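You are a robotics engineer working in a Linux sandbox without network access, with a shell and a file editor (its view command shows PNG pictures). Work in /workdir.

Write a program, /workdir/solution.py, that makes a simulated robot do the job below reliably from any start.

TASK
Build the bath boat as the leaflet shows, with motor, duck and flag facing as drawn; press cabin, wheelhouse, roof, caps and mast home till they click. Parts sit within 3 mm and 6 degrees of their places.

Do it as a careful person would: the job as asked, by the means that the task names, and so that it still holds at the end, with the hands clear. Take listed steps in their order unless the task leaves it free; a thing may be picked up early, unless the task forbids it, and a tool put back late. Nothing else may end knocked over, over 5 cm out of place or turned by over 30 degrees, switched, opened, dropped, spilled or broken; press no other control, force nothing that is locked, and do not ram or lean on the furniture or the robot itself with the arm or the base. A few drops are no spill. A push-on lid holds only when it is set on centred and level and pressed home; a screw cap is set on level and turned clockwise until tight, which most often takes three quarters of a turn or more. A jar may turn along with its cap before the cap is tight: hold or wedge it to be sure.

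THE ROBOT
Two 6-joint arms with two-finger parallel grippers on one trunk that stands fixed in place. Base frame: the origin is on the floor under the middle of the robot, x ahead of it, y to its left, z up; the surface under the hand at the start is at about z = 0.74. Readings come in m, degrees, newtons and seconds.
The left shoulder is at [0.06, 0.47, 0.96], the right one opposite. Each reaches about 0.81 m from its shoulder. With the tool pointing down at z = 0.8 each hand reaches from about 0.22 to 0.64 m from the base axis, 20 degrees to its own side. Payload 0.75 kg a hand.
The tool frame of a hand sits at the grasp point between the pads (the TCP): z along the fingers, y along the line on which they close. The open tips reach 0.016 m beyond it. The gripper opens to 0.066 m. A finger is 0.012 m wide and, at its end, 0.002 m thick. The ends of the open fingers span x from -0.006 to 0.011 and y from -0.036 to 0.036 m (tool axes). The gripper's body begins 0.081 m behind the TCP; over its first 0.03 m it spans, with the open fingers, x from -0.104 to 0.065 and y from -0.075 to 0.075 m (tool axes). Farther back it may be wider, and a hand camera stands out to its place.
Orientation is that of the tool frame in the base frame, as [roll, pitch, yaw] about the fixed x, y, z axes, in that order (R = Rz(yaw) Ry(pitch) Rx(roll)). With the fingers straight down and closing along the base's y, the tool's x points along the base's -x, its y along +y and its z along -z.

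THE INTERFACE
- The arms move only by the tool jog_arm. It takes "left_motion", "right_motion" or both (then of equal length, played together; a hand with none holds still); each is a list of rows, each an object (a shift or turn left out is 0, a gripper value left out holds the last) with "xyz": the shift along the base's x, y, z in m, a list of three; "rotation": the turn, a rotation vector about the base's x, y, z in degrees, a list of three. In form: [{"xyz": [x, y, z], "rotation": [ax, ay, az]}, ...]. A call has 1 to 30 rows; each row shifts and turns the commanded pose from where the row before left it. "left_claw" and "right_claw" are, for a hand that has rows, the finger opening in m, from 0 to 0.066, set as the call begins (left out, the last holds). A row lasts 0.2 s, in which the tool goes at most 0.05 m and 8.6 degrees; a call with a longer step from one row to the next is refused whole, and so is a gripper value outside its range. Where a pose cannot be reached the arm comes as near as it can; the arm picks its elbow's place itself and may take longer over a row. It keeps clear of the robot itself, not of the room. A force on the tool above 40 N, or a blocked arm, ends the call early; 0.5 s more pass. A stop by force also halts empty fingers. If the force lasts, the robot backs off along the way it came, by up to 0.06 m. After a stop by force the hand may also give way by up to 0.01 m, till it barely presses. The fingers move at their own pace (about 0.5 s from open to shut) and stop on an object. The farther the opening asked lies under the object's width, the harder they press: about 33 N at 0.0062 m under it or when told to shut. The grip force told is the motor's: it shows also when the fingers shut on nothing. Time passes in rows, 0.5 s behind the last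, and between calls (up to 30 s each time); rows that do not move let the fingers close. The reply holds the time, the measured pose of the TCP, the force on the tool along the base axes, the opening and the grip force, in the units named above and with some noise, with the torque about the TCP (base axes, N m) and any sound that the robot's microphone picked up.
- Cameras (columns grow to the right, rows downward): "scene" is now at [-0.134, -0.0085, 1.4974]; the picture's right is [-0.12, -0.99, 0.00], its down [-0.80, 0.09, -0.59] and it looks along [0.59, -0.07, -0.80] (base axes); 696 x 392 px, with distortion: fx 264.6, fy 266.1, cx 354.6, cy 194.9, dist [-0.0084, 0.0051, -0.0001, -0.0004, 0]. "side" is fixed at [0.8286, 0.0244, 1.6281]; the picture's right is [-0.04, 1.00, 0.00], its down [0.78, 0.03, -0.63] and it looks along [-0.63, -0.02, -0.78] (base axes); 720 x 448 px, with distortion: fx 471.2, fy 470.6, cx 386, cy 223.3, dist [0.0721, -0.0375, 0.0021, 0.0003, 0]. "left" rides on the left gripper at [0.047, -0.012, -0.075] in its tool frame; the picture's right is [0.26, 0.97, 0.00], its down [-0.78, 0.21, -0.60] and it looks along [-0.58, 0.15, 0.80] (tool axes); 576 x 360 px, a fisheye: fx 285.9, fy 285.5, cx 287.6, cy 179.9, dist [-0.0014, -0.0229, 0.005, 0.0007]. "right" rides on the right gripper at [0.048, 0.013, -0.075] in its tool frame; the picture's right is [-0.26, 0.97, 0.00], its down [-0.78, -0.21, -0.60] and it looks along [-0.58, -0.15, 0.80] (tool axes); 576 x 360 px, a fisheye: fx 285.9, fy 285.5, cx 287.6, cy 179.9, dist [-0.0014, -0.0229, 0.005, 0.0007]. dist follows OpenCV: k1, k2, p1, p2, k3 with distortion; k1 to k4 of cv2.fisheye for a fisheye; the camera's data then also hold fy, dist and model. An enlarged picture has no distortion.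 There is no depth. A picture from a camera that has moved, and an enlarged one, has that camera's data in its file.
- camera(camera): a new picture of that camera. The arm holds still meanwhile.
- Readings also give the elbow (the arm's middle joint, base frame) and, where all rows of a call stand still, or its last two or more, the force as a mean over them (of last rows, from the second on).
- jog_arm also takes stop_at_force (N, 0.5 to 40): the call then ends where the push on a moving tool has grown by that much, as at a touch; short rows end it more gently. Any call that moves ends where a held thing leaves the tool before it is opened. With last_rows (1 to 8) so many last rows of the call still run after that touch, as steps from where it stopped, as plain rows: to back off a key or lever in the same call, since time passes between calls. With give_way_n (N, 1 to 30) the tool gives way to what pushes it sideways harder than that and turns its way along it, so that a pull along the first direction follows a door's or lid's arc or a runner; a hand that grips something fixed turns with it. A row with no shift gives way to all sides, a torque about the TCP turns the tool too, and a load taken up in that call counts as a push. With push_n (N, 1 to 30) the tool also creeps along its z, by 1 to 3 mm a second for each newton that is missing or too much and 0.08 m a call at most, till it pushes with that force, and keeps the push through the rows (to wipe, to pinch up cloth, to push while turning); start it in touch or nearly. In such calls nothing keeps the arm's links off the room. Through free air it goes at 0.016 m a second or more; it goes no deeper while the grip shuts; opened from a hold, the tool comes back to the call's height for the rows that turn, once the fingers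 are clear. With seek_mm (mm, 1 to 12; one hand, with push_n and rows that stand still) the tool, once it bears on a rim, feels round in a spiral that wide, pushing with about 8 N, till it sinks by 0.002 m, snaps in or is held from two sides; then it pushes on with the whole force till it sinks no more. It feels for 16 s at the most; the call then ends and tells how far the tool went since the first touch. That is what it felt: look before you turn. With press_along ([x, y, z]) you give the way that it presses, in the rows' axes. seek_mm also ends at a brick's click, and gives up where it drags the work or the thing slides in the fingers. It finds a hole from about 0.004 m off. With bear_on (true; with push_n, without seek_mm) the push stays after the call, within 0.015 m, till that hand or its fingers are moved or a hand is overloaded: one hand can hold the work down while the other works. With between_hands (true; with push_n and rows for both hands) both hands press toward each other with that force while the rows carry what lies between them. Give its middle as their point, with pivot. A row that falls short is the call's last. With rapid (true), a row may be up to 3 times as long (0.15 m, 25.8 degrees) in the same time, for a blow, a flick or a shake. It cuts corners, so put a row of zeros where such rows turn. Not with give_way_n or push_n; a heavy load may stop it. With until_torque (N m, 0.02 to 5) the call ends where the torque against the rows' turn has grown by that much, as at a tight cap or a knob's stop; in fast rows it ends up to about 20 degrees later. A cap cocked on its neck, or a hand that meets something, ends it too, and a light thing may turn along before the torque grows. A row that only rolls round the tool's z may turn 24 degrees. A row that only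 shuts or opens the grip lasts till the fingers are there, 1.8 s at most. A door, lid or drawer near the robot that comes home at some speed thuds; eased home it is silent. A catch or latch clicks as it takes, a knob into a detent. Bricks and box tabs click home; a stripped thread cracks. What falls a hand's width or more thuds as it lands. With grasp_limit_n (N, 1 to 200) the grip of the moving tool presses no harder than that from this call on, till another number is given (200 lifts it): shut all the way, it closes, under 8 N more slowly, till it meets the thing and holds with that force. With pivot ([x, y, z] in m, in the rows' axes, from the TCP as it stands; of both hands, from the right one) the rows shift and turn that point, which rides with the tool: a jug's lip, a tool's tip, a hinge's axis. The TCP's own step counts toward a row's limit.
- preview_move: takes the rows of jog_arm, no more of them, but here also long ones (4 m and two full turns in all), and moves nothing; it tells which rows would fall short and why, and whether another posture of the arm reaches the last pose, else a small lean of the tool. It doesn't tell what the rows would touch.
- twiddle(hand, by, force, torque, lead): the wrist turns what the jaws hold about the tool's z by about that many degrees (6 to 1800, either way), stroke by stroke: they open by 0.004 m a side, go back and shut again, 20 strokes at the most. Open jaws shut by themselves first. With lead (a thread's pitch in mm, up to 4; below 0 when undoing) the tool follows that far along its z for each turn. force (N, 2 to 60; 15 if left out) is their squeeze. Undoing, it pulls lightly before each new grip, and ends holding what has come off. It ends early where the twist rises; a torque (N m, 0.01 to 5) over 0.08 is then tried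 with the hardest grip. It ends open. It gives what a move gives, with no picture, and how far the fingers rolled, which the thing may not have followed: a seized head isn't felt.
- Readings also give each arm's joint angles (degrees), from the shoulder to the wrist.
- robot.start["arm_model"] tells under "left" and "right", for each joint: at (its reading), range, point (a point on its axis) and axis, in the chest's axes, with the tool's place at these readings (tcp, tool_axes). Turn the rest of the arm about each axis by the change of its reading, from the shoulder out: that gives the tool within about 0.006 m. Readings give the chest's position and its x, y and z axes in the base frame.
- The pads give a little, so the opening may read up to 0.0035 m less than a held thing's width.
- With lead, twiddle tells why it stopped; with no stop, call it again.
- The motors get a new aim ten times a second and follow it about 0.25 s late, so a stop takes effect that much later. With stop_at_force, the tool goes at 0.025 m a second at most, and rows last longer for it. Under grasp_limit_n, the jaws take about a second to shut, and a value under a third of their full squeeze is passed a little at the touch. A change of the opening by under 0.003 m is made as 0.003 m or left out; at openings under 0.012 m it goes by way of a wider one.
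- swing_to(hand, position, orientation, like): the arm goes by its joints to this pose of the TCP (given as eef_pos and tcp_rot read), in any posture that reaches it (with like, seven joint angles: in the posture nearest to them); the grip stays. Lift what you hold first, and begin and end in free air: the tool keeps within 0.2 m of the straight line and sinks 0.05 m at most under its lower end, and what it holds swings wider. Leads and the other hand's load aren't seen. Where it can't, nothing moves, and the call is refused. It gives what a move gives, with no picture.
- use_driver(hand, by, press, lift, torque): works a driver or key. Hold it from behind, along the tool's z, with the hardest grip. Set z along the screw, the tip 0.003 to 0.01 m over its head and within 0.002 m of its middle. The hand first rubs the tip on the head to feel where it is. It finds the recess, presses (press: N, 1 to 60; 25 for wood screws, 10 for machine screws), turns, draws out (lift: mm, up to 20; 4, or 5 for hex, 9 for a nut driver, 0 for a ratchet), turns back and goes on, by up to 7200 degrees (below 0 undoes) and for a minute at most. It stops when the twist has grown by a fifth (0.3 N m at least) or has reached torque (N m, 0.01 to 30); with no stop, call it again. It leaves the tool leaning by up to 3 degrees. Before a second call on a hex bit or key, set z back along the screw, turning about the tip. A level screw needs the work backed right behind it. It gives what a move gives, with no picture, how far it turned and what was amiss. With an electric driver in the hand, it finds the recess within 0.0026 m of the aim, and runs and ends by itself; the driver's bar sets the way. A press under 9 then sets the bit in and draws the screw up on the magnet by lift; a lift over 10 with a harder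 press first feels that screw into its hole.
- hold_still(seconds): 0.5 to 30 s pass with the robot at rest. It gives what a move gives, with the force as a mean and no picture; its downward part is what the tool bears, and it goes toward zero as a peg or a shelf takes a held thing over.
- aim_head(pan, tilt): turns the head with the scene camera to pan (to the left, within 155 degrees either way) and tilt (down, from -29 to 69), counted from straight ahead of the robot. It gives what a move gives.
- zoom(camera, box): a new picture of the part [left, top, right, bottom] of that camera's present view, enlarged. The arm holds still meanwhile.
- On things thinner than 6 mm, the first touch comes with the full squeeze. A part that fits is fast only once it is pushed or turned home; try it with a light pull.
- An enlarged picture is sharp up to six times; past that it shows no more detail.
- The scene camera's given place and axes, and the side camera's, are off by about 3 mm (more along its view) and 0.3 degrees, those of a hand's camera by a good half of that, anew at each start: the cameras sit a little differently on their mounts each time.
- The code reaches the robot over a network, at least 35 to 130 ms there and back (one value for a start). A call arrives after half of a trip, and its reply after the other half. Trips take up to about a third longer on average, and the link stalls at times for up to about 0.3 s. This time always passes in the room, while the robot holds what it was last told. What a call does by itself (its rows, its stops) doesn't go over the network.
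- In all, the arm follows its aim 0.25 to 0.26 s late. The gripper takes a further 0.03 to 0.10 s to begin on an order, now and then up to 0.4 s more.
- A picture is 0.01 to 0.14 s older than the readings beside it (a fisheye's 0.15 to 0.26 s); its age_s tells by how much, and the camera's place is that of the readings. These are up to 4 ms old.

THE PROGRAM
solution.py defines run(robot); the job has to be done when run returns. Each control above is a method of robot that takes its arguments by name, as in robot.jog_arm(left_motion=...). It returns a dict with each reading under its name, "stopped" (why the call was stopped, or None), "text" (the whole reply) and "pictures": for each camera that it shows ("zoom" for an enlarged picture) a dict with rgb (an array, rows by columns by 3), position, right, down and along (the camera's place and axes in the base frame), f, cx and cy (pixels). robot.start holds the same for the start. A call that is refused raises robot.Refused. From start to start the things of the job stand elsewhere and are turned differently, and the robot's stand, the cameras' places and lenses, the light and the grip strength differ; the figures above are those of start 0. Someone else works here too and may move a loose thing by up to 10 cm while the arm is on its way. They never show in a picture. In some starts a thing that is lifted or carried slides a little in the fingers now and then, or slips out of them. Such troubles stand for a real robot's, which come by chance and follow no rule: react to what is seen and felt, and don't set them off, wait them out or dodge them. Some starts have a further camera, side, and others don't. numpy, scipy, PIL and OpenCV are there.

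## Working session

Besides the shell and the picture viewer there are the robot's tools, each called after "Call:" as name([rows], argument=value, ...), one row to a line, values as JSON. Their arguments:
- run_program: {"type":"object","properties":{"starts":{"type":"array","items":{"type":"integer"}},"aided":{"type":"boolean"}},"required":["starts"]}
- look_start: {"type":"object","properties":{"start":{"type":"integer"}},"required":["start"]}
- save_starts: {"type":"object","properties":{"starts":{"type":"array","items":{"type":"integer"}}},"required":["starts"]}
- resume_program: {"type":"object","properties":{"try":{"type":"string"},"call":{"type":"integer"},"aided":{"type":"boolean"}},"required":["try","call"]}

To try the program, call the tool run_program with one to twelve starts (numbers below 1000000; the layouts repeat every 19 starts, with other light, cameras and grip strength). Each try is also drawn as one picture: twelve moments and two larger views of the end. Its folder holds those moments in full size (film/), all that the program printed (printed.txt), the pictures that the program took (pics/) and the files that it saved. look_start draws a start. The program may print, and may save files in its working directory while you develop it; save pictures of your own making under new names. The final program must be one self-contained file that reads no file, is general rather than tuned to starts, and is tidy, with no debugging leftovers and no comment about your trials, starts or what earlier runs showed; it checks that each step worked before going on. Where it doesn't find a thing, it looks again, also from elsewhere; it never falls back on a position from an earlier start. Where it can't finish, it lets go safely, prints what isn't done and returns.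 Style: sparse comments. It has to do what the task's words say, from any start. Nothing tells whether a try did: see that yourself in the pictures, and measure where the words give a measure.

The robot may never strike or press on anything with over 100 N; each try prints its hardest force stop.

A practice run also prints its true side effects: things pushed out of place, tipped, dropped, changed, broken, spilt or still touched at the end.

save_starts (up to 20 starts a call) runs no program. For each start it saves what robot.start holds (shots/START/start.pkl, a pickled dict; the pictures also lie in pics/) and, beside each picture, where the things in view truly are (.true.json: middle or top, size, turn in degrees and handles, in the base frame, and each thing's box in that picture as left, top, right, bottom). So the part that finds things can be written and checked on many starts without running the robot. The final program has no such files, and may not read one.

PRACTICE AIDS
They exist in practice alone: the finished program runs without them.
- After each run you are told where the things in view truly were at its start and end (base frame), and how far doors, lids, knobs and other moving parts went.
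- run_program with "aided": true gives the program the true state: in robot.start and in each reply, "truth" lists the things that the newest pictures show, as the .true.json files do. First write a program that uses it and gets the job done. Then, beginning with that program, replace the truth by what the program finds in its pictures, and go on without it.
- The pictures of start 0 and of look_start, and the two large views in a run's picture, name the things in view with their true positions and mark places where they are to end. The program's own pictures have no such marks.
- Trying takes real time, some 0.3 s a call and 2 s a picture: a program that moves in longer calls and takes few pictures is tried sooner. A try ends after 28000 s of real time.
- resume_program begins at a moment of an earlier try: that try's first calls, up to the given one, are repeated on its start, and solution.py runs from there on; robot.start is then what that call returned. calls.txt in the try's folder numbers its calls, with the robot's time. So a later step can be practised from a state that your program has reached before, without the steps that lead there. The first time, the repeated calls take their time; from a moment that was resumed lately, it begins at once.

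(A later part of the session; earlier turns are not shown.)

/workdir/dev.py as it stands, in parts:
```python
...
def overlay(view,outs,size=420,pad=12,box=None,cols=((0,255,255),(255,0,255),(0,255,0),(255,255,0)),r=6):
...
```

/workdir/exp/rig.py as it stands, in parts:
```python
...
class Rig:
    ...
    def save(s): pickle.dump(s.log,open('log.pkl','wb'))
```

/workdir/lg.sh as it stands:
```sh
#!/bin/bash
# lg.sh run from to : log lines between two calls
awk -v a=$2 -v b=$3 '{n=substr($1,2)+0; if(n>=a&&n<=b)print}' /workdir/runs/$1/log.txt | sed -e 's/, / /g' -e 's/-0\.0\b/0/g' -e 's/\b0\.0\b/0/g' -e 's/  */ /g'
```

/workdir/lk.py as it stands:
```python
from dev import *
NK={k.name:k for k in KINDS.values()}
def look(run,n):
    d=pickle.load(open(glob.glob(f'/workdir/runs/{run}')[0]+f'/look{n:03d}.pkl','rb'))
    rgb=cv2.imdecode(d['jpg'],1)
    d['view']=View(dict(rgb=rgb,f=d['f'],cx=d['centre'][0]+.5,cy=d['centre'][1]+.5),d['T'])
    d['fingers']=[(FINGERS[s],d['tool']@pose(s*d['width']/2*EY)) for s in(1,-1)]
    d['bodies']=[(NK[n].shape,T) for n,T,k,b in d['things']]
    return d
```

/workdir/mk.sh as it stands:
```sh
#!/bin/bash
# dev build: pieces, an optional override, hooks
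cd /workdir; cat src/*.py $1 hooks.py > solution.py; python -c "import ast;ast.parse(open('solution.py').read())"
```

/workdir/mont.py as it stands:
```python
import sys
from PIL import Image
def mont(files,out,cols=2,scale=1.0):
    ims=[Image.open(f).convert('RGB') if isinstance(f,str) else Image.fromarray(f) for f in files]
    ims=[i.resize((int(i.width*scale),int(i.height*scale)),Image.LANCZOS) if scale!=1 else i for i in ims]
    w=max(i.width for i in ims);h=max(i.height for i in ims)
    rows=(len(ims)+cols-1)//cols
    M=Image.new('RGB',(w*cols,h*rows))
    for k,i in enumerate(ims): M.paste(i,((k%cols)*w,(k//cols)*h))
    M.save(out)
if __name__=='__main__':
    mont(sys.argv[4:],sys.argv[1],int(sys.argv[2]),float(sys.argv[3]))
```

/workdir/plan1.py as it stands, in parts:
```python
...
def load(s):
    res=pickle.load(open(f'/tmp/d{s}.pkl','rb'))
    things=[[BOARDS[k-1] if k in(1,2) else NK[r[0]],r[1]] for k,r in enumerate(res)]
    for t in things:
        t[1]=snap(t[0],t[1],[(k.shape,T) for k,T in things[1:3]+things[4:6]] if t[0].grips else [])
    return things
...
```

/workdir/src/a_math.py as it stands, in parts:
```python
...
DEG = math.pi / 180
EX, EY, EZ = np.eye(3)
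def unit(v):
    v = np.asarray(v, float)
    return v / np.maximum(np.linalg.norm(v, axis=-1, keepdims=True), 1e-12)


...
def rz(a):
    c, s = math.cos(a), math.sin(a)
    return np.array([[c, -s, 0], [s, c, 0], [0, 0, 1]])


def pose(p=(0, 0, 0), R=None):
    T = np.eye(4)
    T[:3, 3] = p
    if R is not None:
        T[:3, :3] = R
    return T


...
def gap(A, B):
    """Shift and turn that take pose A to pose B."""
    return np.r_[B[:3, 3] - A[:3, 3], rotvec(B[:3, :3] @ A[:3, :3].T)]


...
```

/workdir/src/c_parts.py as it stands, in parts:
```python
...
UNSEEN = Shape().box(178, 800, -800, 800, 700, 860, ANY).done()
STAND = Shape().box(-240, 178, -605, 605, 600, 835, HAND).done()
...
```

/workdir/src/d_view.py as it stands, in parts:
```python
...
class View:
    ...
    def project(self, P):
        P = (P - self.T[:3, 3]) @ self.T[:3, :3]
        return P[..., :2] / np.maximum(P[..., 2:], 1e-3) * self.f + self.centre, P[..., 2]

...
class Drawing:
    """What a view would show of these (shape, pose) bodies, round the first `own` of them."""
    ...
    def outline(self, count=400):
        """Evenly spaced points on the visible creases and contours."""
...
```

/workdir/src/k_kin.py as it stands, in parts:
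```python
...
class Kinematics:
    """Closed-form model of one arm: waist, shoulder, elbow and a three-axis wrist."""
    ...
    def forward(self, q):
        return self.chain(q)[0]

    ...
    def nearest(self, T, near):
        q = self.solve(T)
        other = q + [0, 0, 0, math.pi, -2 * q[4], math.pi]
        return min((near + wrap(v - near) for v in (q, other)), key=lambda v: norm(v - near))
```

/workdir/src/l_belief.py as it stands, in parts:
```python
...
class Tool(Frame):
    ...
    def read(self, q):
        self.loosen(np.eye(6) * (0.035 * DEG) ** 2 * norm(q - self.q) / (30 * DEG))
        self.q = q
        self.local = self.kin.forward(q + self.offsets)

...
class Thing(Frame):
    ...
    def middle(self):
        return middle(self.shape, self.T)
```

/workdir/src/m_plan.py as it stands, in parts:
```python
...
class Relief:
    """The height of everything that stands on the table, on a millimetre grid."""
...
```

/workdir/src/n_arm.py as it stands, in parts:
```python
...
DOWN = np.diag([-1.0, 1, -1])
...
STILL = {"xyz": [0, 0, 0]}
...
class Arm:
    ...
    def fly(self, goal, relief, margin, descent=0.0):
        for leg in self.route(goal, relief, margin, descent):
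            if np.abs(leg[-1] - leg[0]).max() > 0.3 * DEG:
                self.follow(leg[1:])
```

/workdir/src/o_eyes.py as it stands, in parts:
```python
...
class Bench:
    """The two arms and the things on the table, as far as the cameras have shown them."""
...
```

```bash
cd /workdir; grep -n "PLAN\|TROUBLE\|SITS\|PUT\|PICK" runs/010_start10/log.txt | cut -c1-200; echo; grep -n "PLAN\|TROUBLE\|SITS\|PUT\|PICK" runs/010_start0/log.txt | cut -c1-200
```

```text
140:[82] PICK hull
171:[98] PUT hull
207:[117] PUT done, clicked False
211:[118] PLAN motor left final True cost 0.8 lean 0->0 w24 goal [0.329, 0.026, 0.754]  t 0
212:[118] PICK motor
243:[134] PUT motor
294:[154] TROUBLE the motor does not go in
295:[154] PLAN motor left final True cost 2.1 lean 2->1 w24 goal [0.329, 0.026, 0.754] hold t 229.5
296:[154] PUT motor
356:[179] PUT done, clicked False
363:[180] SITS motor True [-0.4, -0.7, -0.3] [-1.2, -0.5, -0.2]
364:[180] PLAN ballast left final False cost 10.4 lean 26->23 w22 goal [0.466, 0.313, 0.759]  t 0
365:[180] PICK ballast
374:[184] PLAN ballast left final False cost 6.7 lean 41->50 w22 goal [0.48, 0.32, 0.748]  t 0
375:[184] PICK ballast
403:[199] PUT ballast
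441:[215] PUT done, clicked False
448:[216] PLAN ballast left final True cost 0.8 lean 0->0 w22 goal [0.33, -0.023, 0.754]  t 0
449:[216] PICK ballast
479:[231] PUT ballast
548:[259] PUT done, clicked False
554:[260] SITS ballast True [1.1, -1.2, 1.4] [-2.3, -2.0, 0.0]
555:[260] PLAN paddle wheel left final True cost 0.3 lean 0->0 w44 goal [0.33, 0.108, 0.774]  t 0
556:[260] PICK paddle wheel
584:[274] PUT paddle wheel
632:[293] PUT done, clicked False
638:[294] SITS paddle wheel True [0.4, 0.2, 0.2] [-0.1, -0.0, -0.4]
639:[294] PLAN cabin left final False cost 5.1 lean 50->40 w38 goal [0.42, 0.32, 0.748]  t 0
640:[294] PICK cabin
647:[298] TROUBLE the cabin is not where it was
648:[298] PLAN cabin left final False cost 5.1 lean 50->40 w38 goal [0.42, 0.32, 0.748]  t 0
649:[298] PICK cabin
655:[302] TROUBLE the cabin is not where it was
656:[302] PLAN cabin left final False cost 5.1 lean 50->40 w38 goal [0.42, 0.32, 0.748]  t 0
657:[302] PICK cabin
664:[307] TROUBLE the cabin is not where it was
665:[307] PLAN cabin left final False cost 5.1 lean 50->40 w38 goal [0.42, 0.32, 0.748]  t 0
666:[307] PICK cabin
674:[313] TROUBLE the cabin is not where it was
675:[313] PLAN cabin left final False cost 5.1 lean 50->40 w38 goal [0.42, 0.32, 0.748]  t 0
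676:[313] PICK cabin
685:[319] TROUBLE the cabin is not where it was
686:[319] PLAN cabin left final False cost 5.1 lean 50->40 w38 goal [0.42, 0.32, 0.748]  t 0
687:[319] PICK cabin
696:[325] TROUBLE the cabin is not where it was
697:[325] PLAN cabin left final False cost 5.1 lean 50->40 w38 goal [0.42, 0.32, 0.748]  t 0
698:[325] PICK cabin
707:[331] TROUBLE the cabin is not where it was
708:[331] PLAN cabin left final False cost 5.1 lean 50->40 w38 goal [0.42, 0.32, 0.748]  t 0
709:[331] PICK cabin
717:[336] TROUBLE the cabin is not where it was
718:[336] PLAN cabin left final False cost 5.1 lean 50->40 w38 goal [0.42, 0.32, 0.748]  t 0
719:[336] PICK cabin
728:[342] TROUBLE the cabin is not where it was
729:[342] PLAN cabin left final False cost 5.1 lean 50->40 w38 goal [0.42, 0.32, 0.748]  t 0
730:[342] PICK cabin
738:[348] TROUBLE the cabin is not where it was
739:[348] PLAN cabin left final False cost 5.1 lean 50->40 w38 goal [0.42, 0.32, 0.748]  t 0
740:[348] PICK cabin
748:[354] TROUBLE the cabin is not where it was
749:[354] PLAN cabin left final False cost 5.1 lean 50->40 w38 goal [0.42, 0.32, 0.748]  t 0
750:[354] PICK cabin
759:[360] TROUBLE the cabin is not where it was
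760:[360] PLAN cabin left final False cost 5.1 lean 50->40 w38 goal [0.42, 0.32, 0.748]  t 0
761:[360] PICK cabin
767:[365] TROUBLE the cabin is not where it was
768:[365] PLAN cabin left final False cost 5.1 lean 50->40 w38 goal [0.42, 0.32, 0.748]  t 0
769:[365] PICK cabin
777:[370] TROUBLE the cabin is not where it was
778:[370] TROUBLE the cabin is not in place: the cabin is not where it was

120:[58] PICK hull
151:[74] PUT hull
183:[89] PUT done, clicked False
187:[90] PLAN motor left final True cost 0.8 lean 0->0 w24 goal [0.286, 0.017, 0.754]  t 0
188:[90] PICK motor
223:[107] PUT motor
283:[130] TROUBLE the motor does not go in
284:[130] PLAN motor left final True cost 1.8 lean 2->1 w24 goal [0.286, 0.016, 0.754] hold t 218.9
285:[130] PUT motor
350:[156] PUT done, clicked False
357:[157] SITS motor True [-0.4, -0.5, 0.5] [0.0, -0.7, 0.1]
358:[157] PLAN ballast left final True cost 0.8 lean 1->0 w22 goal [0.287, -0.036, 0.754]  t 0
359:[157] PICK ballast
393:[173] PUT ballast
469:[202] TROUBLE the ballast does not go in
470:[202] PLAN ballast left final False cost 3.6 lean 1->0 w22 goal [0.28, 0.19, 0.748] hold t 332.3
471:[202] PUT ballast
501:[216] PUT done, clicked False
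506:[217] PLAN ballast left final True cost 0.8 lean 0->0 w22 goal [0.287, -0.036, 0.754]  t 0
507:[217] PICK ballast
538:[232] PUT ballast
618:[265] PUT done, clicked False
624:[266] SITS ballast False [-0.6, 1.2, 2.0] [3.5, 0.5, 0.0]
625:[266] PLAN ballast right final True cost 0.8 lean 4->0 w22 goal [0.288, -0.049, 0.754]  t 0
626:[266] PICK ballast
658:[282] PUT ballast
721:[307] PUT done, clicked False
727:[308] SITS ballast False [1.2, -3.2, -0.2] [-13.9, -7.4, 0.0]
728:[308] PLAN ballast right final True cost 2.9 lean 6->10 w22 goal [0.289, -0.05, 0.754]  t 0
729:[308] PICK ballast
736:[312] TROUBLE the ballast is not where it was
737:[312] PLAN ballast right final True cost 2.9 lean 6->10 w22 goal [0.289, -0.05, 0.754]  t 0
738:[312] PICK ballast
744:[315] TROUBLE the ballast is not where it was
745:[315] PLAN ballast right final True cost 2.9 lean 6->10 w22 goal [0.289, -0.05, 0.754]  t 0
746:[315] PICK ballast
752:[318] TROUBLE the ballast is not where it was
753:[318] PLAN ballast right final True cost 2.9 lean 6->10 w22 goal [0.289, -0.05, 0.754]  t 0
754:[318] PICK ballast
760:[321] TROUBLE the ballast is not where it was
761:[321] PLAN ballast right final True cost 2.9 lean 6->10 w22 goal [0.289, -0.05, 0.754]  t 0
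762:[321] PICK ballast
769:[325] TROUBLE the ballast is not where it was
770:[325] PLAN ballast right final True cost 2.9 lean 6->10 w22 goal [0.289, -0.051, 0.754]  t 0
771:[325] PICK ballast
778:[329] TROUBLE the ballast is not where it was
779:[329] PLAN ballast right final True cost 2.9 lean 6->10 w22 goal [0.289, -0.051, 0.754]  t 0
780:[329] PICK ballast
786:[332] TROUBLE the ballast is not where it was
787:[332] PLAN ballast right final True cost 2.9 lean 6->10 w22 goal [0.289, -0.051, 0.754]  t 0
788:[332] PICK ballast
795:[336] TROUBLE the ballast is not where it was
796:[336] PLAN ballast right final True cost 2.9 lean 6->10 w22 goal [0.289, -0.051, 0.754]  t 0
797:[336] PICK ballast
803:[339] TROUBLE the ballast is not where it was
804:[339] PLAN ballast right final True cost 2.9 lean 6->10 w22 goal [0.289, -0.051, 0.754]  t 0
805:[339] PICK ballast
812:[343] TROUBLE the ballast is not where it was
813:[343] TROUBLE the ballast is not in place: the ballast is not where it was
```

```bash
cd /workdir; ./lg.sh 010_start10 134 154 | cut -c1-170
```

```text
[134] l go p[0.5259 0.3333 0.8062] off [2.0 -0.9 4.5] [0.1 -0.3 0.1] F [0.36 0.24 -6.56] w22.8 q ---++-
[134] miss [-2.1 0.8 -4.5] [-0.2 0.2 -0.1] 
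[134] PUT motor
[135] l go p[0.5265 0.3323 0.8635] off [0.7 -1.0 -0.1] [-0.4 -0.3 -0.1] F [-0.07 -0.1 -6.8] w22.8 q [-17 33 79 0 67 52]
[136] l go p[0.3307 0.0223 0.8613] off [2.0 1.7 -2.4] [0.5 -0.1 0.1] F [-8.08 14.48 -1.02] w22.8 q [-59 41 66 0 73 33]
[137] l go p[0.3269 0.0238 0.8281] off [-1.9 3.2 -3.7] [0.4 0 0.1] F [2.02 -2.43 3.96] w22.8 q [-60 42 70 0 67 33]
[137] LOOK 20 l ['motor' 'hull' 'hull']
[138] fit hull ok e0.63 p2.3 n300 m3 [1.1 1.0 -0.7] [0.1 0.1 0]
[138] fit motor ok e0.40 p1.3 n300 m5 [-0.4 1.8 -0.1] [0 -0.7 0]
[138] = hull at [0.3292 -0.0043 0.7629] yaw -90.2 tilt 0 sd [0.3 0.3 0.4] [0.1 0.1 0.2] true [0.333 -0.003 0.763] -90.0 0
[138] = motor at [0.3269 0.0286 0.8112] yaw -90.2 tilt 0.6 sd [0.2 0.3 0.6] [0.4 0.6 0.5] true [0.33 0.028 0.811] -90.0 1
[138] in hand [2.3 -0.1 0.3] [-0.7 -1.1 0]
[139] l go p[0.3265 0.0223 0.8155] off [-3.1 2.7 -3.7] [0.5 0.5 0] F [-7.44 11.43 1.71] w22.8 q +++--+
[139] miss [3.5 -3.0 3.5] [0 -0.3 0] 
[140] l go p[0.3294 0.0194 0.8153] off [0 -0.4 -0.1] [-0.2 0.2 0] F [-3.35 4.78 1.93] w22.8 q ++++--
[140] miss [0.2 0.4 0.9] [0.9 0.4 0] 
[141] l go p[0.3294 0.0201 0.8154] off [-0.1 0.2 0.1] [0.1 0 -0.1] F [-4.96 8.27 1.1] w22.8 q +++++-
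[141] miss [0.2 -0.4 0.7] [0.7 0.4 0.1] 
[141] LOOK 21 l ['motor' 'hull' 'hull']
[142] fit hull ok e0.59 p2.2 n300 m0 [-0.2 0 0] [0 0.1 0]
[142] fit motor ok e0.34 p1.2 n300 m0 [-0.1 0.3 0.3] [0 0.3 -0.1]
[142] = hull at [0.3292 -0.0043 0.7629] yaw -90.2 tilt 0.1 sd [0.2 0.2 0.3] [0.1 0.1 0.1] true [0.333 -0.003 0.763] -90.0 0
[142] = motor at [0.3296 0.025 0.7977] yaw -90.5 tilt 0.7 sd [0.3 0.3 0.5] [0.4 0.6 0.5] true [0.333 0.025 0.797] -90.0 1
[142] in hand [2.5 -0.2 0.2] [-0.4 -1.1 0.1]
[143] l go p[0.3303 0.0198 0.8105] off [0.5 0.6 -0.5] [-0.1 -0.1 0] F [-8.42 13.48 1.13] w22.8 q ++++--
[143] miss [-0.6 -0.5 0.5] [0.3 0 0] 
[144] l go p[0.3297 0.0195 0.8096] off [0.1 0.3 1.6] [0 0.2 0.4] F [-5.15 10.3 2.19] w22.8 q -+++--
[144] miss [0.1 -0.3 -1.6] [0.2 0 -0.3] 
[144] LOOK 22 l ['motor' 'hull' 'hull']
[145] fit hull ok e0.63 p2.2 n300 m1 [0.2 0.3 0.1] [0 0.1 0]
[145] fit motor ok e0.37 p1.2 n300 m0 [0 0.1 0.2] [0 0 0]
[145] = hull at [0.3292 -0.0043 0.7629] yaw -90.3 tilt 0.1 sd [0.2 0.2 0.3] [0.1 0.1 0.1] true [0.333 -0.003 0.763] -90.0 0
[145] = motor at [0.3303 0.0249 0.7921] yaw -90.0 tilt 0.2 sd [0.3 0.3 0.5] [0.4 0.6 0.5] true [0.334 0.024 0.792] -90.0 1
[145] in hand [2.6 -0.3 0.1] [-0.4 -1.1 0.1]
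[146] l go p[0.3299 0.0188 0.8051] off [0 -0.2 -0.8] [0 -0.3 -0.1] F [-7.17 12.45 1.84] w22.8 q -+++-+
[146] miss [-0.2 0.2 0.8] [0 0.3 0.1] 
[147] l go p[0.33 0.0182 0.8045] off [0.2 -0.8 2.6] [-0.1 -0.1 -0.2] F [-3.53 6.78 4.77] w22.8 push 0 q -+++--
[147] miss [-0.3 0.8 -2.6] [0 0.3 0.2] 
[147] bear down from 16.6
[148] l go p[0.3303 0.0171 0.8043] off [0.6 -1.7 4.9] [-0.4 -0.2 -0.2] F [-6.88 12.32 5.84] w22.8 push 0 q -+++--
[148] miss [-0.7 2.0 -4.8] [0.1 0.4 0.2] h 16.4
[149] l go p[0.3309 0.0167 0.8042] off [1.3 -2.2 5.0] [-0.3 -0.2 -0.1] F [-5.85 10.61 9.54] w22.8 push 4 q -+++--
[149] miss [-1.4 2.4 -4.9] [0.1 0.5 0.2] h 16.3
[150] l go p[0.3312 0.0166 0.804] off [1.6 -2.3 4.9] [-0.4 -0.3 -0.1] F [-4.73 8.77 11.66] w22.8 push 8 q -+++--
[150] miss [-1.7 2.5 -4.8] [0.2 0.6 0.2] h 16.0
[151] l go p[0.3313 0.0157 0.8041] off [0.1 -0.9 0.1] [0.1 0.1 0] F [-4.76 8.86 3.4] w22.8 push 0 q [-59 46 68 0 65 33]
[151] bear down end 16.2 clicked False
[152] l go p[0.3345 0.0104 0.8134] off [3.1 -5.3 4.5] [-1.1 -0.6 0] F [-7.56 13.79 0.37] w22.8 q -+-++-
[152] miss [-3.2 5.3 -3.4] [0.6 0.3 0] 
[153] l go p[0.332 0.0151 0.8204] off [0.6 -0.5 0.9] [0.1 -0.2 0.1] F [-6.15 11.05 0.45] w22.8 q -+-++-
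[153] miss [-0.7 0.6 2.2] [-1.5 -0.7 -0.1] 
[154] l go p[0.3307 0.0136 0.8393] off [-0.7 -2.1 4.2] [-0.2 0.2 -0.1] F [0.33 0.68 -6.53] w22.8 q ----++
[154] miss [0.6 2.2 -4.2] [-1.0 -0.8 0.2] 
[154] TROUBLE the motor does not go in
[154] PLAN motor left final True cost 2.1 lean 2->1 w24 goal [0.329 0.026 0.754] hold t 229.5
[154] PUT motor
```

```bash
cd /workdir; cat > t.py <<'E'
from dev import *
out=pickle.load(open('runs/011_start0/out.pkl','rb'))
st=pickle.load(open('shots/0/start.pkl','rb'))
np.set_printoptions(precision=2,suppress=True,linewidth=200,sign=' ',floatmode='fixed')
name='right'
kin=Kinematics(st['arm_model'][name],st['chest position'])
rows=[r for r in out if r[1]==name]
q0=rows[2][3]; o0=kin.nearest(rows[2][2],q0)
for tag,a,cmd,q,F,tau in rows[2:]:
    if tag in('rad','ver','slide'):
        o=kin.nearest(cmd,q); g=gap(kin.forward(q0),kin.forward(q)); c=gap(rows[2][2],cmd)
        r=unit((cmd[:3,3]-kin.shoulder)*[1,1,0]); R=np.array([r,np.cross(EZ,r),EZ])
        print(tag[:3],(R@c[:3])[[0,2]]*1000,'p',R@g[:3]*1000,'o',((o-o0)/DEG)[[1,2,4]],'q',((q-q0)/DEG))
E
python t.py | sed 's/  */ /g' | awk 'NR<=33||NR>52'
```

```text
rad [ 0.25 0.00] p [-0.22 0.04 -0.10] o [ 0.04 -0.06 0.02] q [-0.00 0.03 -0.02 0.02 0.09 -0.01]
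rad [ 0.50 0.00] p [-0.26 -0.18 -0.40] o [ 0.08 -0.12 0.03] q [-0.04 0.05 0.02 0.02 0.03 -0.04]
rad [ 0.75 0.00] p [-0.21 -0.96 -0.50] o [ 0.12 -0.18 0.05] q [-0.04 0.02 0.07 -0.23 -0.07 0.07]
rad [ 1.00 0.00] p [-0.35 -0.98 -0.60] o [ 0.17 -0.23 0.07] q [-0.05 0.01 0.12 -0.23 -0.10 0.07]
rad [ 1.25 0.00] p [-0.04 -0.72 -1.00] o [ 0.21 -0.29 0.09] q [ 0.00 0.04 0.16 -0.24 -0.27 0.12]
rad [ 1.50 0.00] p [-0.18 -0.74 -1.20] o [ 0.25 -0.35 0.10] q [-0.00 0.04 0.21 -0.24 -0.32 0.12]
rad [ 1.75 0.00] p [-0.24 -0.82 -1.20] o [ 0.29 -0.41 0.12] q [-0.01 0.03 0.22 -0.24 -0.32 0.11]
rad [ 2.00 0.00] p [-0.24 -0.82 -1.20] o [ 0.33 -0.47 0.14] q [-0.01 0.03 0.22 -0.24 -0.32 0.11]
rad [ 1.75 0.00] p [-0.10 -0.80 -1.20] o [ 0.29 -0.41 0.12] q [-0.01 0.05 0.19 -0.24 -0.31 0.11]
rad [ 1.50 0.00] p [-0.24 -0.82 -1.10] o [ 0.25 -0.35 0.10] q [-0.02 0.08 0.13 -0.23 -0.18 0.09]
rad [ 1.25 0.00] p [-0.24 -0.82 -1.00] o [ 0.21 -0.29 0.09] q [-0.02 0.07 0.12 -0.23 -0.16 0.09]
rad [ 1.00 0.00] p [-0.24 -0.82 -1.10] o [ 0.17 -0.23 0.07] q [-0.02 0.08 0.13 -0.23 -0.18 0.09]
rad [ 0.75 0.00] p [-0.46 -0.78 -1.30] o [ 0.12 -0.18 0.05] q [-0.02 0.11 0.12 -0.21 -0.11 0.08]
rad [ 0.50 0.00] p [-0.60 -0.80 -1.40] o [ 0.08 -0.12 0.03] q [ 0.03 0.11 0.15 -0.33 -0.12 0.19]
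rad [ 0.25 0.00] p [-0.74 -0.82 -1.50] o [ 0.04 -0.06 0.02] q [ 0.03 0.09 0.19 -0.33 -0.15 0.19]
rad [ 0.00 0.00] p [-0.87 -0.85 -1.40] o [ 0.00 -0.00 0.00] q [ 0.02 0.06 0.22 -0.33 -0.14 0.18]
rad [-0.25 0.00] p [-1.10 -0.81 -1.60] o [-0.04 0.06 -0.02] q [ 0.03 0.04 0.29 -0.33 -0.19 0.19]
rad [-0.50 0.00] p [-1.24 -0.83 -1.80] o [-0.08 0.12 -0.03] q [ 0.02 0.10 0.26 -0.31 -0.11 0.17]
rad [-0.75 0.00] p [-1.32 -0.77 -2.20] o [-0.12 0.18 -0.05] q [ 0.03 0.12 0.31 -0.31 -0.19 0.18]
rad [-1.00 0.00] p [-1.54 -0.73 -2.30] o [-0.17 0.23 -0.07] q [ 0.03 0.09 0.37 -0.31 -0.22 0.19]
rad [-1.25 0.00] p [-1.68 -0.75 -2.40] o [-0.21 0.29 -0.09] q [ 0.02 0.13 0.33 -0.30 -0.13 0.17]
rad [-1.50 0.00] p [-1.90 -0.71 -2.50] o [-0.25 0.35 -0.10] q [ 0.03 0.11 0.39 -0.30 -0.16 0.17]
rad [-1.75 0.00] p [-2.18 -0.75 -2.80] o [-0.29 0.41 -0.12] q [ 0.02 0.09 0.48 -0.30 -0.23 0.17]
rad [-2.00 0.00] p [-2.32 -0.77 -2.90] o [-0.33 0.47 -0.14] q [ 0.02 0.07 0.53 -0.30 -0.26 0.17]
rad [-1.75 0.00] p [-2.32 -0.77 -2.90] o [-0.29 0.41 -0.12] q [ 0.02 0.07 0.53 -0.29 -0.26 0.06]
rad [-1.50 0.00] p [-2.40 -0.71 -3.00] o [-0.25 0.35 -0.10] q [ 0.03 0.07 0.55 -0.29 -0.29 0.07]
rad [-1.25 0.00] p [-2.46 -0.79 -3.00] o [-0.21 0.29 -0.09] q [ 0.02 0.06 0.57 -0.30 -0.29 0.16]
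rad [-1.00 0.00] p [-2.60 -0.82 -3.10] o [-0.17 0.23 -0.07] q [ 0.01 0.05 0.61 -0.30 -0.32 0.16]
rad [-0.75 0.00] p [-2.60 -0.82 -3.10] o [-0.12 0.18 -0.05] q [ 0.01 0.05 0.61 -0.30 -0.32 0.16]
rad [-0.50 0.00] p [-2.51 -0.88 -3.00] o [-0.08 0.12 -0.03] q [ 0.00 0.05 0.58 -0.30 -0.29 0.15]
rad [-0.25 0.00] p [-2.37 -0.85 -2.90] o [-0.04 0.06 -0.02] q [ 0.01 0.06 0.54 -0.30 -0.27 0.15]
rad [ 0.00 0.00] p [-2.37 -0.85 -2.80] o [ 0.00 -0.00 0.00] q [ 0.01 0.06 0.53 -0.30 -0.25 0.15]
ver [ 0.00 0.30] p [-3.51 -0.88 -3.50] o [-0.03 -0.03 0.05] q [-0.00 -0.01 0.78 -0.28 -0.33 0.13]
sli [ 1.00 0.00] p [-2.04 -0.73 -3.10] o [ 0.17 -0.23 0.07] q [ 0.05 -0.03 0.72 -0.34 -0.65 0.22]
sli [ 2.00 0.00] p [-2.04 -0.73 -3.00] o [ 0.33 -0.47 0.14] q [ 0.04 0.02 0.63 -0.33 -0.51 0.20]
sli [ 3.00 0.00] p [-0.12 -0.66 -1.10] o [ 0.50 -0.71 0.21] q [ 0.00 0.10 0.11 -0.23 -0.17 0.01]
sli [ 4.00 0.00] p [ 0.96 -0.71 -0.20] o [ 0.66 -0.94 0.28] q [ 0.00 0.14 -0.15 -0.24 -0.06 0.02]
sli [ 5.00 0.00] p [ 1.32 -0.73 -0.20] o [ 0.83 -1.18 0.35] q [-0.00 0.20 -0.23 -0.24 -0.04 0.02]
sli [ 6.00 0.00] p [ 2.62 -0.82 -0.30] o [ 0.99 -1.42 0.42] q [-0.01 0.42 -0.53 -0.24 0.03 0.00]
sli [ 7.00 0.00] p [ 3.46 -0.70 -0.90] o [ 1.16 -1.65 0.50] q [ 0.00 0.62 -0.67 -0.24 -0.02 0.02]
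sli [ 8.00 0.00] p [ 4.49 -0.83 -1.30] o [ 1.32 -1.89 0.57] q [-0.02 0.82 -0.87 -0.24 -0.02 0.00]
sli [ 9.00 0.00] p [ 5.46 -0.69 -0.60] o [ 1.49 -2.13 0.64] q [-0.00 0.98 -1.25 -0.23 0.30 0.01]
sli [ 10.00 0.00] p [ 6.02 -0.60 -1.00] o [ 1.65 -2.37 0.72] q [ 0.01 1.11 -1.35 -0.23 0.27 0.02]
sli [ 11.00 0.00] p [ 7.88 -0.61 -0.60] o [ 1.82 -2.61 0.79] q [ 0.02 1.32 -1.74 -0.24 0.34 0.03]
sli [ 12.00 0.00] p [ 8.88 -0.61 -1.00] o [ 1.98 -2.85 0.87] q [ 0.01 1.58 -2.02 -0.22 0.47 0.02]
sli [ 13.00 0.00] p [10.64 -0.42 -0.50] o [ 2.15 -3.09 0.94] q [ 0.05 1.77 -2.41 -0.24 0.56 0.06]
sli [ 14.00 0.00] p [11.00 -0.43 -0.30] o [ 2.31 -3.33 1.02] q [ 0.04 1.82 -2.51 -0.24 0.62 0.06]
sli [ 13.00 0.00] p [11.14 -0.41 -0.20] o [ 2.15 -3.09 0.94] q [ 0.05 1.83 -2.55 -0.24 0.65 0.06]
sli [ 12.00 0.00] p [10.98 -0.29 -0.30] o [ 1.98 -2.85 0.87] q [ 0.06 1.81 -2.51 -0.24 0.62 0.08]
sli [ 11.00 0.00] p [10.84 -0.31 -0.50] o [ 1.82 -2.61 0.79] q [ 0.05 1.86 -2.54 -0.22 0.70 0.06]
sli [ 10.00 0.00] p [ 9.92 -0.38 -1.20] o [ 1.65 -2.37 0.72] q [ 0.09 1.84 -2.35 -0.32 0.65 0.14]
sli [ 9.00 0.00] p [ 9.00 -0.45 -1.90] o [ 1.49 -2.13 0.64] q [ 0.07 1.86 -2.23 -0.29 0.71 0.11]
sli [ 8.00 0.00] p [ 7.72 -0.49 -3.00] o [ 1.32 -1.89 0.57] q [ 0.05 1.86 -1.99 -0.26 0.67 0.07]
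sli [ 7.00 0.00] p [ 5.82 -0.71 -4.60] o [ 1.16 -1.65 0.50] q [ 0.05 1.81 -1.58 -0.35 0.51 0.12]
sli [ 6.00 0.00] p [ 5.30 -0.57 -5.10] o [ 0.99 -1.42 0.42] q [ 0.07 1.83 -1.49 -0.33 0.51 0.13]
sli [ 5.00 0.00] p [ 4.32 -0.21 -6.20] o [ 0.83 -1.18 0.35] q [ 0.12 1.77 -1.16 -0.33 0.24 0.18]
sli [ 4.00 0.00] p [ 3.96 -0.20 -6.40] o [ 0.66 -0.94 0.28] q [ 0.12 1.78 -1.14 -0.32 0.30 0.17]
sli [ 3.00 0.00] p [ 2.48 -0.35 -7.20] o [ 0.50 -0.71 0.21] q [ 0.08 1.73 -0.88 -0.29 0.30 0.12]
sli [ 2.00 0.00] p [ 1.42 -0.43 -7.90] o [ 0.33 -0.47 0.14] q [ 0.06 1.67 -0.66 -0.27 0.22 0.09]
sli [ 1.00 0.00] p [-0.30 -0.40 -9.20] o [ 0.17 -0.23 0.07] q [ 0.05 1.63 -0.30 -0.24 0.11 0.07]
sli [ 0.00 0.00] p [-1.70 -0.61 -9.00] o [-0.00 0.00 -0.00] q [ 0.01 1.44 -0.07 -0.23 0.17 0.02]
sli [-1.00 0.00] p [-2.84 -0.64 -9.10] o [-0.17 0.23 -0.07] q [ 0.06 1.27 0.20 -0.34 0.09 0.13]
sli [-2.00 0.00] p [-3.06 -0.60 -9.10] o [-0.33 0.47 -0.14] q [ 0.07 1.23 0.25 -0.34 0.07 0.13]
sli [-3.00 0.00] p [ -4.38 -0.37 -10.20] o [-0.50 0.70 -0.21] q [ 0.10 1.12 0.65 -0.34 -0.22 0.17]
sli [-4.00 0.00] p [-5.72 -0.49 -8.80] o [-0.66 0.93 -0.27] q [ 0.05 0.64 1.02 -0.26 -0.32 0.07]
```

```bash
cd /workdir; ./lg.sh 010_start10 155 180 | cut -c1-150; grep "= motor\|= hull" runs/010_start10/log.txt | head -12 | cut -c1-160
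```

```text
[155] l go p[0.3305 0.0138 0.8438] off [-0.2 0.2 -0.1] [0 0 0] F [0.99 -0.88 -6.2] w22.8 q [-60 44 64 0 73 33]
[156] l go p[0.3308 0.019 0.8447] off [0.9 -0.5 0.8] [-0.2 0.1 0.1] F [9.2 -16.41 -2.33] w22.8 q [-59 42 67 0 70 34]
[157] l go p[0.3306 0.0214 0.8291] off [0.7 1.9 -2.8] [0.1 -0.1 0.1] F [2.07 -2.37 3.96] w22.8 q [-59 43 68 0 68 33]
[157] LOOK 23 l ['motor' 'hull' 'hull']
[158] fit hull ok e0.64 p2.3 n300 m0 [0 0 -0.1] [0 0.1 0]
[158] fit motor ok e0.39 p1.3 n300 m1 [-0.2 0.1 0.3] [0 0.8 0.1]
[158] = hull at [0.3293 -0.0045 0.7629] yaw -90.3 tilt 0.1 sd [0.3 0.3 0.3] [0.1 0.1 0.2] true [0.333 -0.003 0.763] -90.0 0
[158] = motor at [0.3307 0.0269 0.8119] yaw -90.2 tilt 0.7 sd [0.3 0.3 0.5] [0.4 0.6 0.5] true [0.334 0.027 0.811] -90.0 0
[158] in hand [2.6 -0.6 0] [0.4 -1.1 0.1]
[159] l go p[0.3289 0.0199 0.8168] off [-1.0 0.7 -2.0] [0.2 0.2 0] F [-0.37 2.06 2.45] w22.8 q -+++--
[159] miss [1.2 -0.8 2.0] [-0.2 -0.2 0] 
[160] l go p[0.3288 0.0204 0.8153] off [-1.1 1.2 -0.5] [0.4 0.4 0] F [-2.42 4.72 2.75] w22.8 q -+++--
[160] miss [1.3 -1.4 0.4] [-0.4 -0.3 0] 
[161] l go p[0.3306 0.0189 0.8146] off [0.7 -0.3 -0.6] [-0.1 -0.3 -0.2] F [0.45 -0.36 3.32] w22.8 q -+++--
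[161] miss [-0.9 0.3 1.1] [0 0.3 0.2] 
[161] LOOK 24 l ['motor' 'hull' 'hull']
[162] fit hull ok e0.63 p2.2 n300 m0 [-0.1 0.1 0.2] [0 0 0]
[162] fit motor ok e0.38 p1.3 n300 m0 [0.1 0 0.1] [0 0 -0.1]
[162] = hull at [0.3293 -0.0044 0.7629] yaw -90.3 tilt 0.1 sd [0.2 0.3 0.3] [0.1 0.1 0.2] true [0.333 -0.003 0.763] -90.0 0
[162] = motor at [0.331 0.0245 0.7976] yaw -90.6 tilt 0.2 sd [0.3 0.3 0.5] [0.4 0.5 0.5] true [0.334 0.024 0.797] -91.0 1
[162] in hand [2.6 -0.6 -0.1] [0.4 -1.1 0.2]
[163] l go p[0.3301 0.0184 0.8125] off [0.3 -0.8 1.9] [-0.4 -0.2 -0.2] F [1.22 -1.69 3.42] w22.8 q -++---
[163] miss [-0.5 1.1 -1.8] [0.3 0.3 0.3] 
[164] l go p[0.3292 0.0194 0.8069] off [-0.5 0.1 -0.9] [0.2 0.1 -0.2] F [-3.24 5.5 2.15] w22.8 q -+++--
[164] miss [0.6 -0.2 0.8] [-0.2 0 0.3] 
[165] l go p[0.3294 0.0197 0.8065] off [-0.3 0.5 -0.4] [0.2 0 0.3] F [0.68 -1.37 2.85] w22.8 q -+++--
[165] miss [0.4 -0.6 1.2] [-0.3 0.1 -0.2] 
[165] LOOK 25 l ['motor' 'hull' 'hull']
[166] fit hull ok e0.66 p2.2 n298 m0 [-0.1 0.1 0.1] [0 0.1 0]
[166] fit motor ok e0.36 p1.1 n300 m0 [0 0 0.1] [0 0 0]
[166] = hull at [0.3293 -0.0044 0.7629] yaw -90.3 tilt 0.1 sd [0.2 0.2 0.3] [0.1 0.1 0.1] true [0.333 -0.003 0.763] -90.0 0
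[166] = motor at [0.3297 0.0255 0.7891] yaw -90.1 tilt 0.3 sd [0.3 0.3 0.5] [0.4 0.6 0.5] true [0.333 0.025 0.788] -90.0 1
[166] in hand [2.6 -0.6 -0.1] [0.3 -1.1 0.2]
[167] l go p[0.3297 0.0205 0.8042] off [-0.2 1.4 -0.9] [0.2 -0.1 0.2] F [-4.63 8.18 2.19] w22.8 q -+++-+
[167] miss [0.1 -1.5 1.5] [-0.5 0.2 -0.1] 
[168] l go p[0.3298 0.0199 0.8038] off [0 0.7 -0.4] [0.3 0 -0.1] F [-4.17 8.11 2.59] w22.8 q -++--+
[168] miss [0 -0.8 1.9] [-0.4 0.2 0.2] 
[169] l go p[0.3298 0.0175 0.8028] off [0 -1.7 -0.9] [-0.4 -0.2 0] F [-3.81 7.4 2.52] w22.8 q -++---
[169] miss [-0.1 1.9 2.9] [0.2 0.4 0.1] 
[170] l go p[0.33 0.0185 0.8024] off [0.1 -0.9 0.9] [0 -0.1 -0.2] F [0.44 -1.1 2.28] w22.8 push 0 q +++--+
[170] miss [-0.3 0.9 -0.7] [0.1 0.2 0.2] 
[171] l go p[0.3299 0.0201 0.7961] off [0.1 1.0 0] [0.2 0.2 0.1] F [-4.92 7.6 2.0] w22.8 push 0 q ++++--
[171] miss [0 -1.1 0] [-0.4 -0.1 0] 
[172] l go p[0.3309 0.0187 0.7936] off [1.0 -0.6 2.9] [-0.1 -0.1 0] F [0.18 -0.51 3.33] w22.8 push 0 q +++--+
[172] miss [-1.1 0.6 -2.9] [0.1 0.1 0] 
[172] bear down from 5.9
[173] l go p[0.3304 0.0191 0.7902] off [0.5 -0.2 1.6] [-0.2 0.1 -0.1] F [-3.68 4.97 1.99] w22.8 push 0 q +++--+
[173] miss [-0.4 0.3 -1.6] [0.3 -0.2 0.1] h 2.4
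[174] l go p[0.3305 0.0193 0.7892] off [0.4 -0.1 2.7] [0 0 0] F [-2.01 2.19 3.54] w22.8 push 0 q +++--+
[174] miss [-0.4 0.1 -2.7] [0.2 -0.3 0.1] h 1.5
[175] l go p[0.3305 0.0194 0.7889] off [0.3 0.1 2.4] [0 -0.1 0.1] F [-1.68 2.34 3.39] w22.8 push 0 q +++--+
[175] miss [-0.4 0 -2.4] [0.2 -0.3 0] h 1.2
[175] bear down end 1.2 clicked False
[176] l grip 34.0 -> 33.7 F [-7.21 11.18 2.33] 0.1
[177] l go p[0.331 0.0182 0.796] off [1.4 -1.9 2.9] [-0.3 0.1 -0.1] F [-7.8 13.48 1.06] w33.7 q ++--++
[177] miss [-1.4 2.0 -1.3] [-0.4 -0.5 0.1] 
[178] l go p[0.331 0.0176 0.8221] off [1.2 -2.5 5.5] [-0.8 -0.4 0] F [2.15 -4.39 -5.28] w33.7 q +---++
[178] miss [-1.3 2.8 -5.3] [0.3 -0.1 0.1] 
[179] l grip 66.0 -> 65.7 F [-0.38 0.15 -5.89] 0.1
[179] PUT done clicked False
[179] LOOK 26 l ['motor' 'hull' 'hull']
[180] fit hull ok e0.68 p2.2 n300 m0 [0.1 -0.1 0.2] [0.1 0 0]
[180] fit life ring ok e0.47 p1.9 n300 m4 [-1.8 3.2 2.8] [-0.3 0.1 0]
[180] fit motor ok e0.52 p1.7 n300 m0 [0.1 -0.2 0.1] [-0.5 -0.2 -0.1]
[180] = hull at [0.3303 -0.0054 0.7627] yaw -90.3 tilt 0.2 sd [0.3 0.3 0.3] [0.1 0.1 0.2] true [0.334 -0.006 0.763] -90.0 0
[180] = motor at [0.3298 0.0257 0.7696] yaw -90.4 tilt 1.4 sd [0.4 0.4 0.8] [0.9 1.3 0.5] true [0.334 0.024 0.77] -90.0 0
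[180] SITS motor True [-0.4 -0.7 -0.3] [-1.2 -0.5 -0.2]
[180] PLAN ballast left final False cost 10.4 lean 26->23 w22 goal [0.466 0.313 0.759] t 0
[180] PICK ballast
[85]     = hull at [0.4593, 0.0471, 0.7628] yaw 115.0 tilt 0.1 sd [0.3, 0.3, 0.4] [0.1, 0.1, 0.2] true [0.464, 0.044, 0.763] 115.0 0
[89]     = hull at [0.4593, 0.0471, 0.7628] yaw 115.0 tilt 0.1 sd [0.2, 0.2, 0.3] [0.1, 0.1, 0.1] true [0.464, 0.044, 0.763] 115.0 0
[118]     = hull at [0.3287, -0.005, 0.7629] yaw -90.2 tilt 0.1 sd [0.3, 0.3, 0.4] [0.1, 0.2, 0.2] true [0.333, -0.003, 0.763] -90.0 0
[122]     = motor at [0.5218, 0.3389, 0.7642] yaw -66.1 tilt 0.2 sd [0.3, 0.3, 0.5] [0.3, 0.3, 0.3] true [0.527, 0.336, 0.764] -66.0 0
[126]     = motor at [0.5218, 0.3389, 0.7642] yaw -66.2 tilt 0.2 sd [0.2, 0.2, 0.5] [0.2, 0.2, 0.3] true [0.527, 0.336, 0.764] -66.0 0
[138]     = hull at [0.3292, -0.0043, 0.7629] yaw -90.2 tilt 0.0 sd [0.3, 0.3, 0.4] [0.1, 0.1, 0.2] true [0.333, -0.003, 0.763] -90.0 0
[138]     = motor at [0.3269, 0.0286, 0.8112] yaw -90.2 tilt 0.6 sd [0.2, 0.3, 0.6] [0.4, 0.6, 0.5] true [0.33, 0.028, 0.811] -90.0 1
[142]     = hull at [0.3292, -0.0043, 0.7629] yaw -90.2 tilt 0.1 sd [0.2, 0.2, 0.3] [0.1, 0.1, 0.1] true [0.333, -0.003, 0.763] -90.0 0
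[142]     = motor at [0.3296, 0.025, 0.7977] yaw -90.5 tilt 0.7 sd [0.3, 0.3, 0.5] [0.4, 0.6, 0.5] true [0.333, 0.025, 0.797] -90.0 1
[145]     = hull at [0.3292, -0.0043, 0.7629] yaw -90.3 tilt 0.1 sd [0.2, 0.2, 0.3] [0.1, 0.1, 0.1] true [0.333, -0.003, 0.763] -90.0 0
[145]     = motor at [0.3303, 0.0249, 0.7921] yaw -90.0 tilt 0.2 sd [0.3, 0.3, 0.5] [0.4, 0.6, 0.5] true [0.334, 0.024, 0.792] -90.0 1
[158]     = hull at [0.3293, -0.0045, 0.7629] yaw -90.3 tilt 0.1 sd [0.3, 0.3, 0.3] [0.1, 0.1, 0.2] true [0.333, -0.003, 0.763] -90.0 0
```

View /workdir/runs/010_start10/look022.jpg

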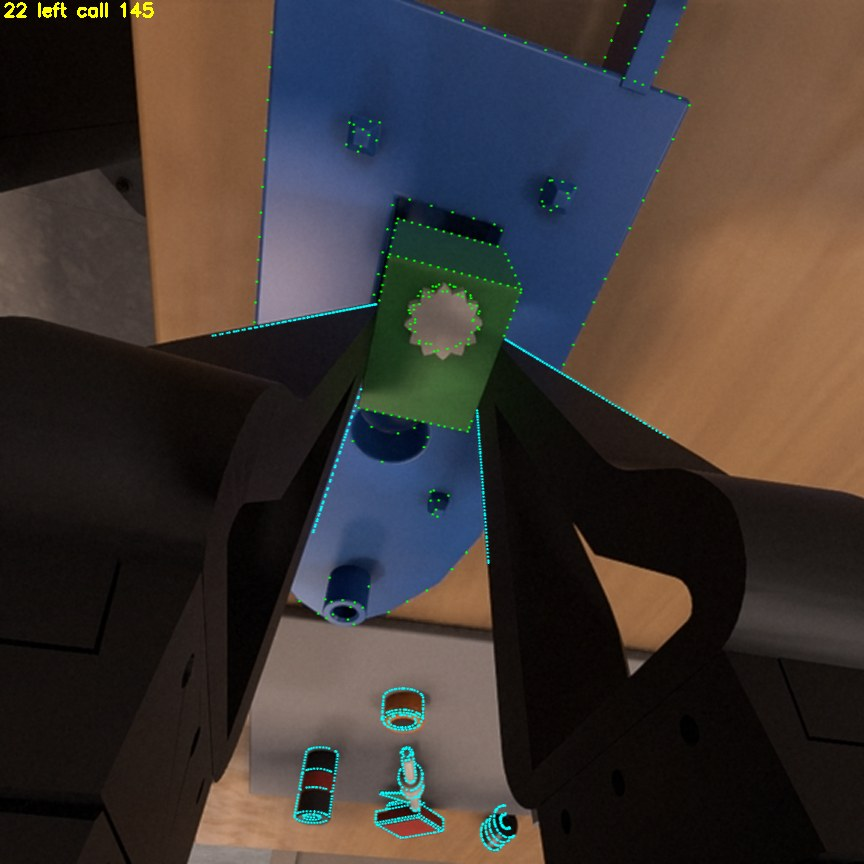

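```bash
cd /workdir; cat > t.py <<'E'
from lk import *
ims=[]
for n in (22,26):
    d=look('010_start10',n); v=d['view']; B=d['bodies']
    o1=Drawing(v,[B[0],B[5]]+d['fingers'],1,400).outline(900); o2=Drawing(v,[B[5],B[0]]+d['fingers'],1,400).outline(300)
    c=v.project(middle(*B[5]))[0]
    v.rgb=(255*(v.rgb/255)**0.6).astype(np.uint8)
    ims.append(overlay(v,[o1,o2],700,box=[c[0]-95,c[1]-105,c[0]+95,c[1]+85],r=10))
Image.fromarray(np.hstack(ims)).save('pics/a.png')
E
python t.py
```

```text
(no output)
```

View /workdir/pics/a.png

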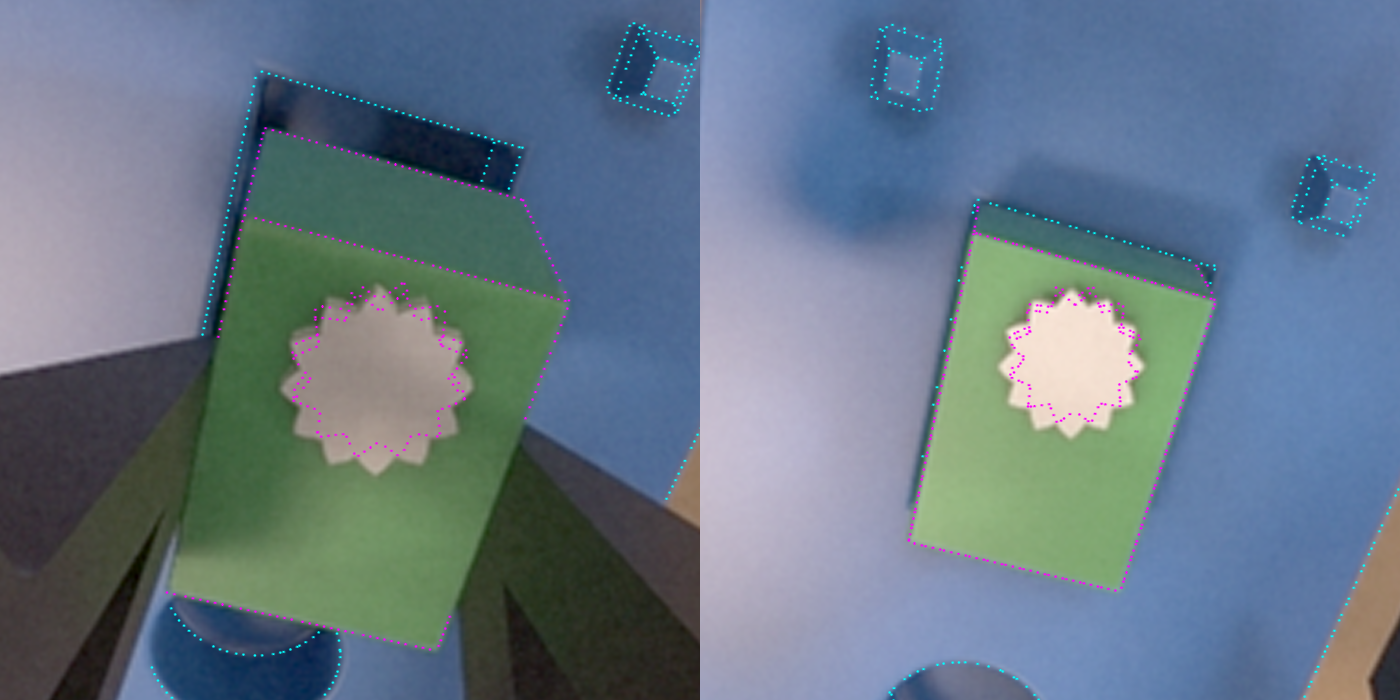

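```bash
cd /workdir; cat > exp/sys.py <<'E'
def run(robot):
    b = Bench(robot); out = []
    rel = Relief([(STAND, np.eye(4)), (UNSEEN, np.eye(4))])
    L, R = b.arms
    R.fly(pose([0.36, -0.25, 0.92], rz(.5) @ DOWN), rel, 0)
    L.fly(pose([0.33, 0.03, 0.90], rz(1.5) @ DOWN), rel, 0)
    def both(dq, rows=1, still=0, tag=''):
        k = {}
        for a in b.arms:
            R_ = []
            for i in range(rows):
                a.order = a.order + np.array(dq) * DEG / rows
                T = a.kin.forward(a.order); d = gap(a.command, T); a.command = T
                R_.append({'xyz': d[:3].tolist(), 'rotation': np.degrees(d[3:]).tolist()})
            k[a.name + '_motion'] = R_ + [STILL] * still
        r = robot.jog_arm(**k)
        for a in b.arms:
            a.read(r); out.append((tag, a.name, a.order, a.tool.q, {k.split('_', 1)[1] if k != 'time_s' else k: v for k, v in r.items() if k.startswith(a.name) or k == 'time_s'}))
    E = np.eye(6)
    for j, big in ((2, 3), (1, 4), (4, 3)):
        for s in (1, -1):
            both(E[j] * s * big, 3, 0, f'{j} big')
            for _ in range(4): both(0 * E[j], 1, 0, f'{j} wait')
            both(0 * E[j], 1, 25, f'{j} long')
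            for _ in range(6): both(E[j] * s * 0.1, 1, 0, f'{j} .1')
            for _ in range(4): both(E[j] * s * 0.4, 1, 0, f'{j} .4')
            for _ in range(3): both(E[j] * s * 0.4, 8, 2, f'{j} .4slow')
    pickle.dump(out, open('out.pkl', 'wb'))
E
./mk.sh exp/sys.py
```

```text
(no output)
```

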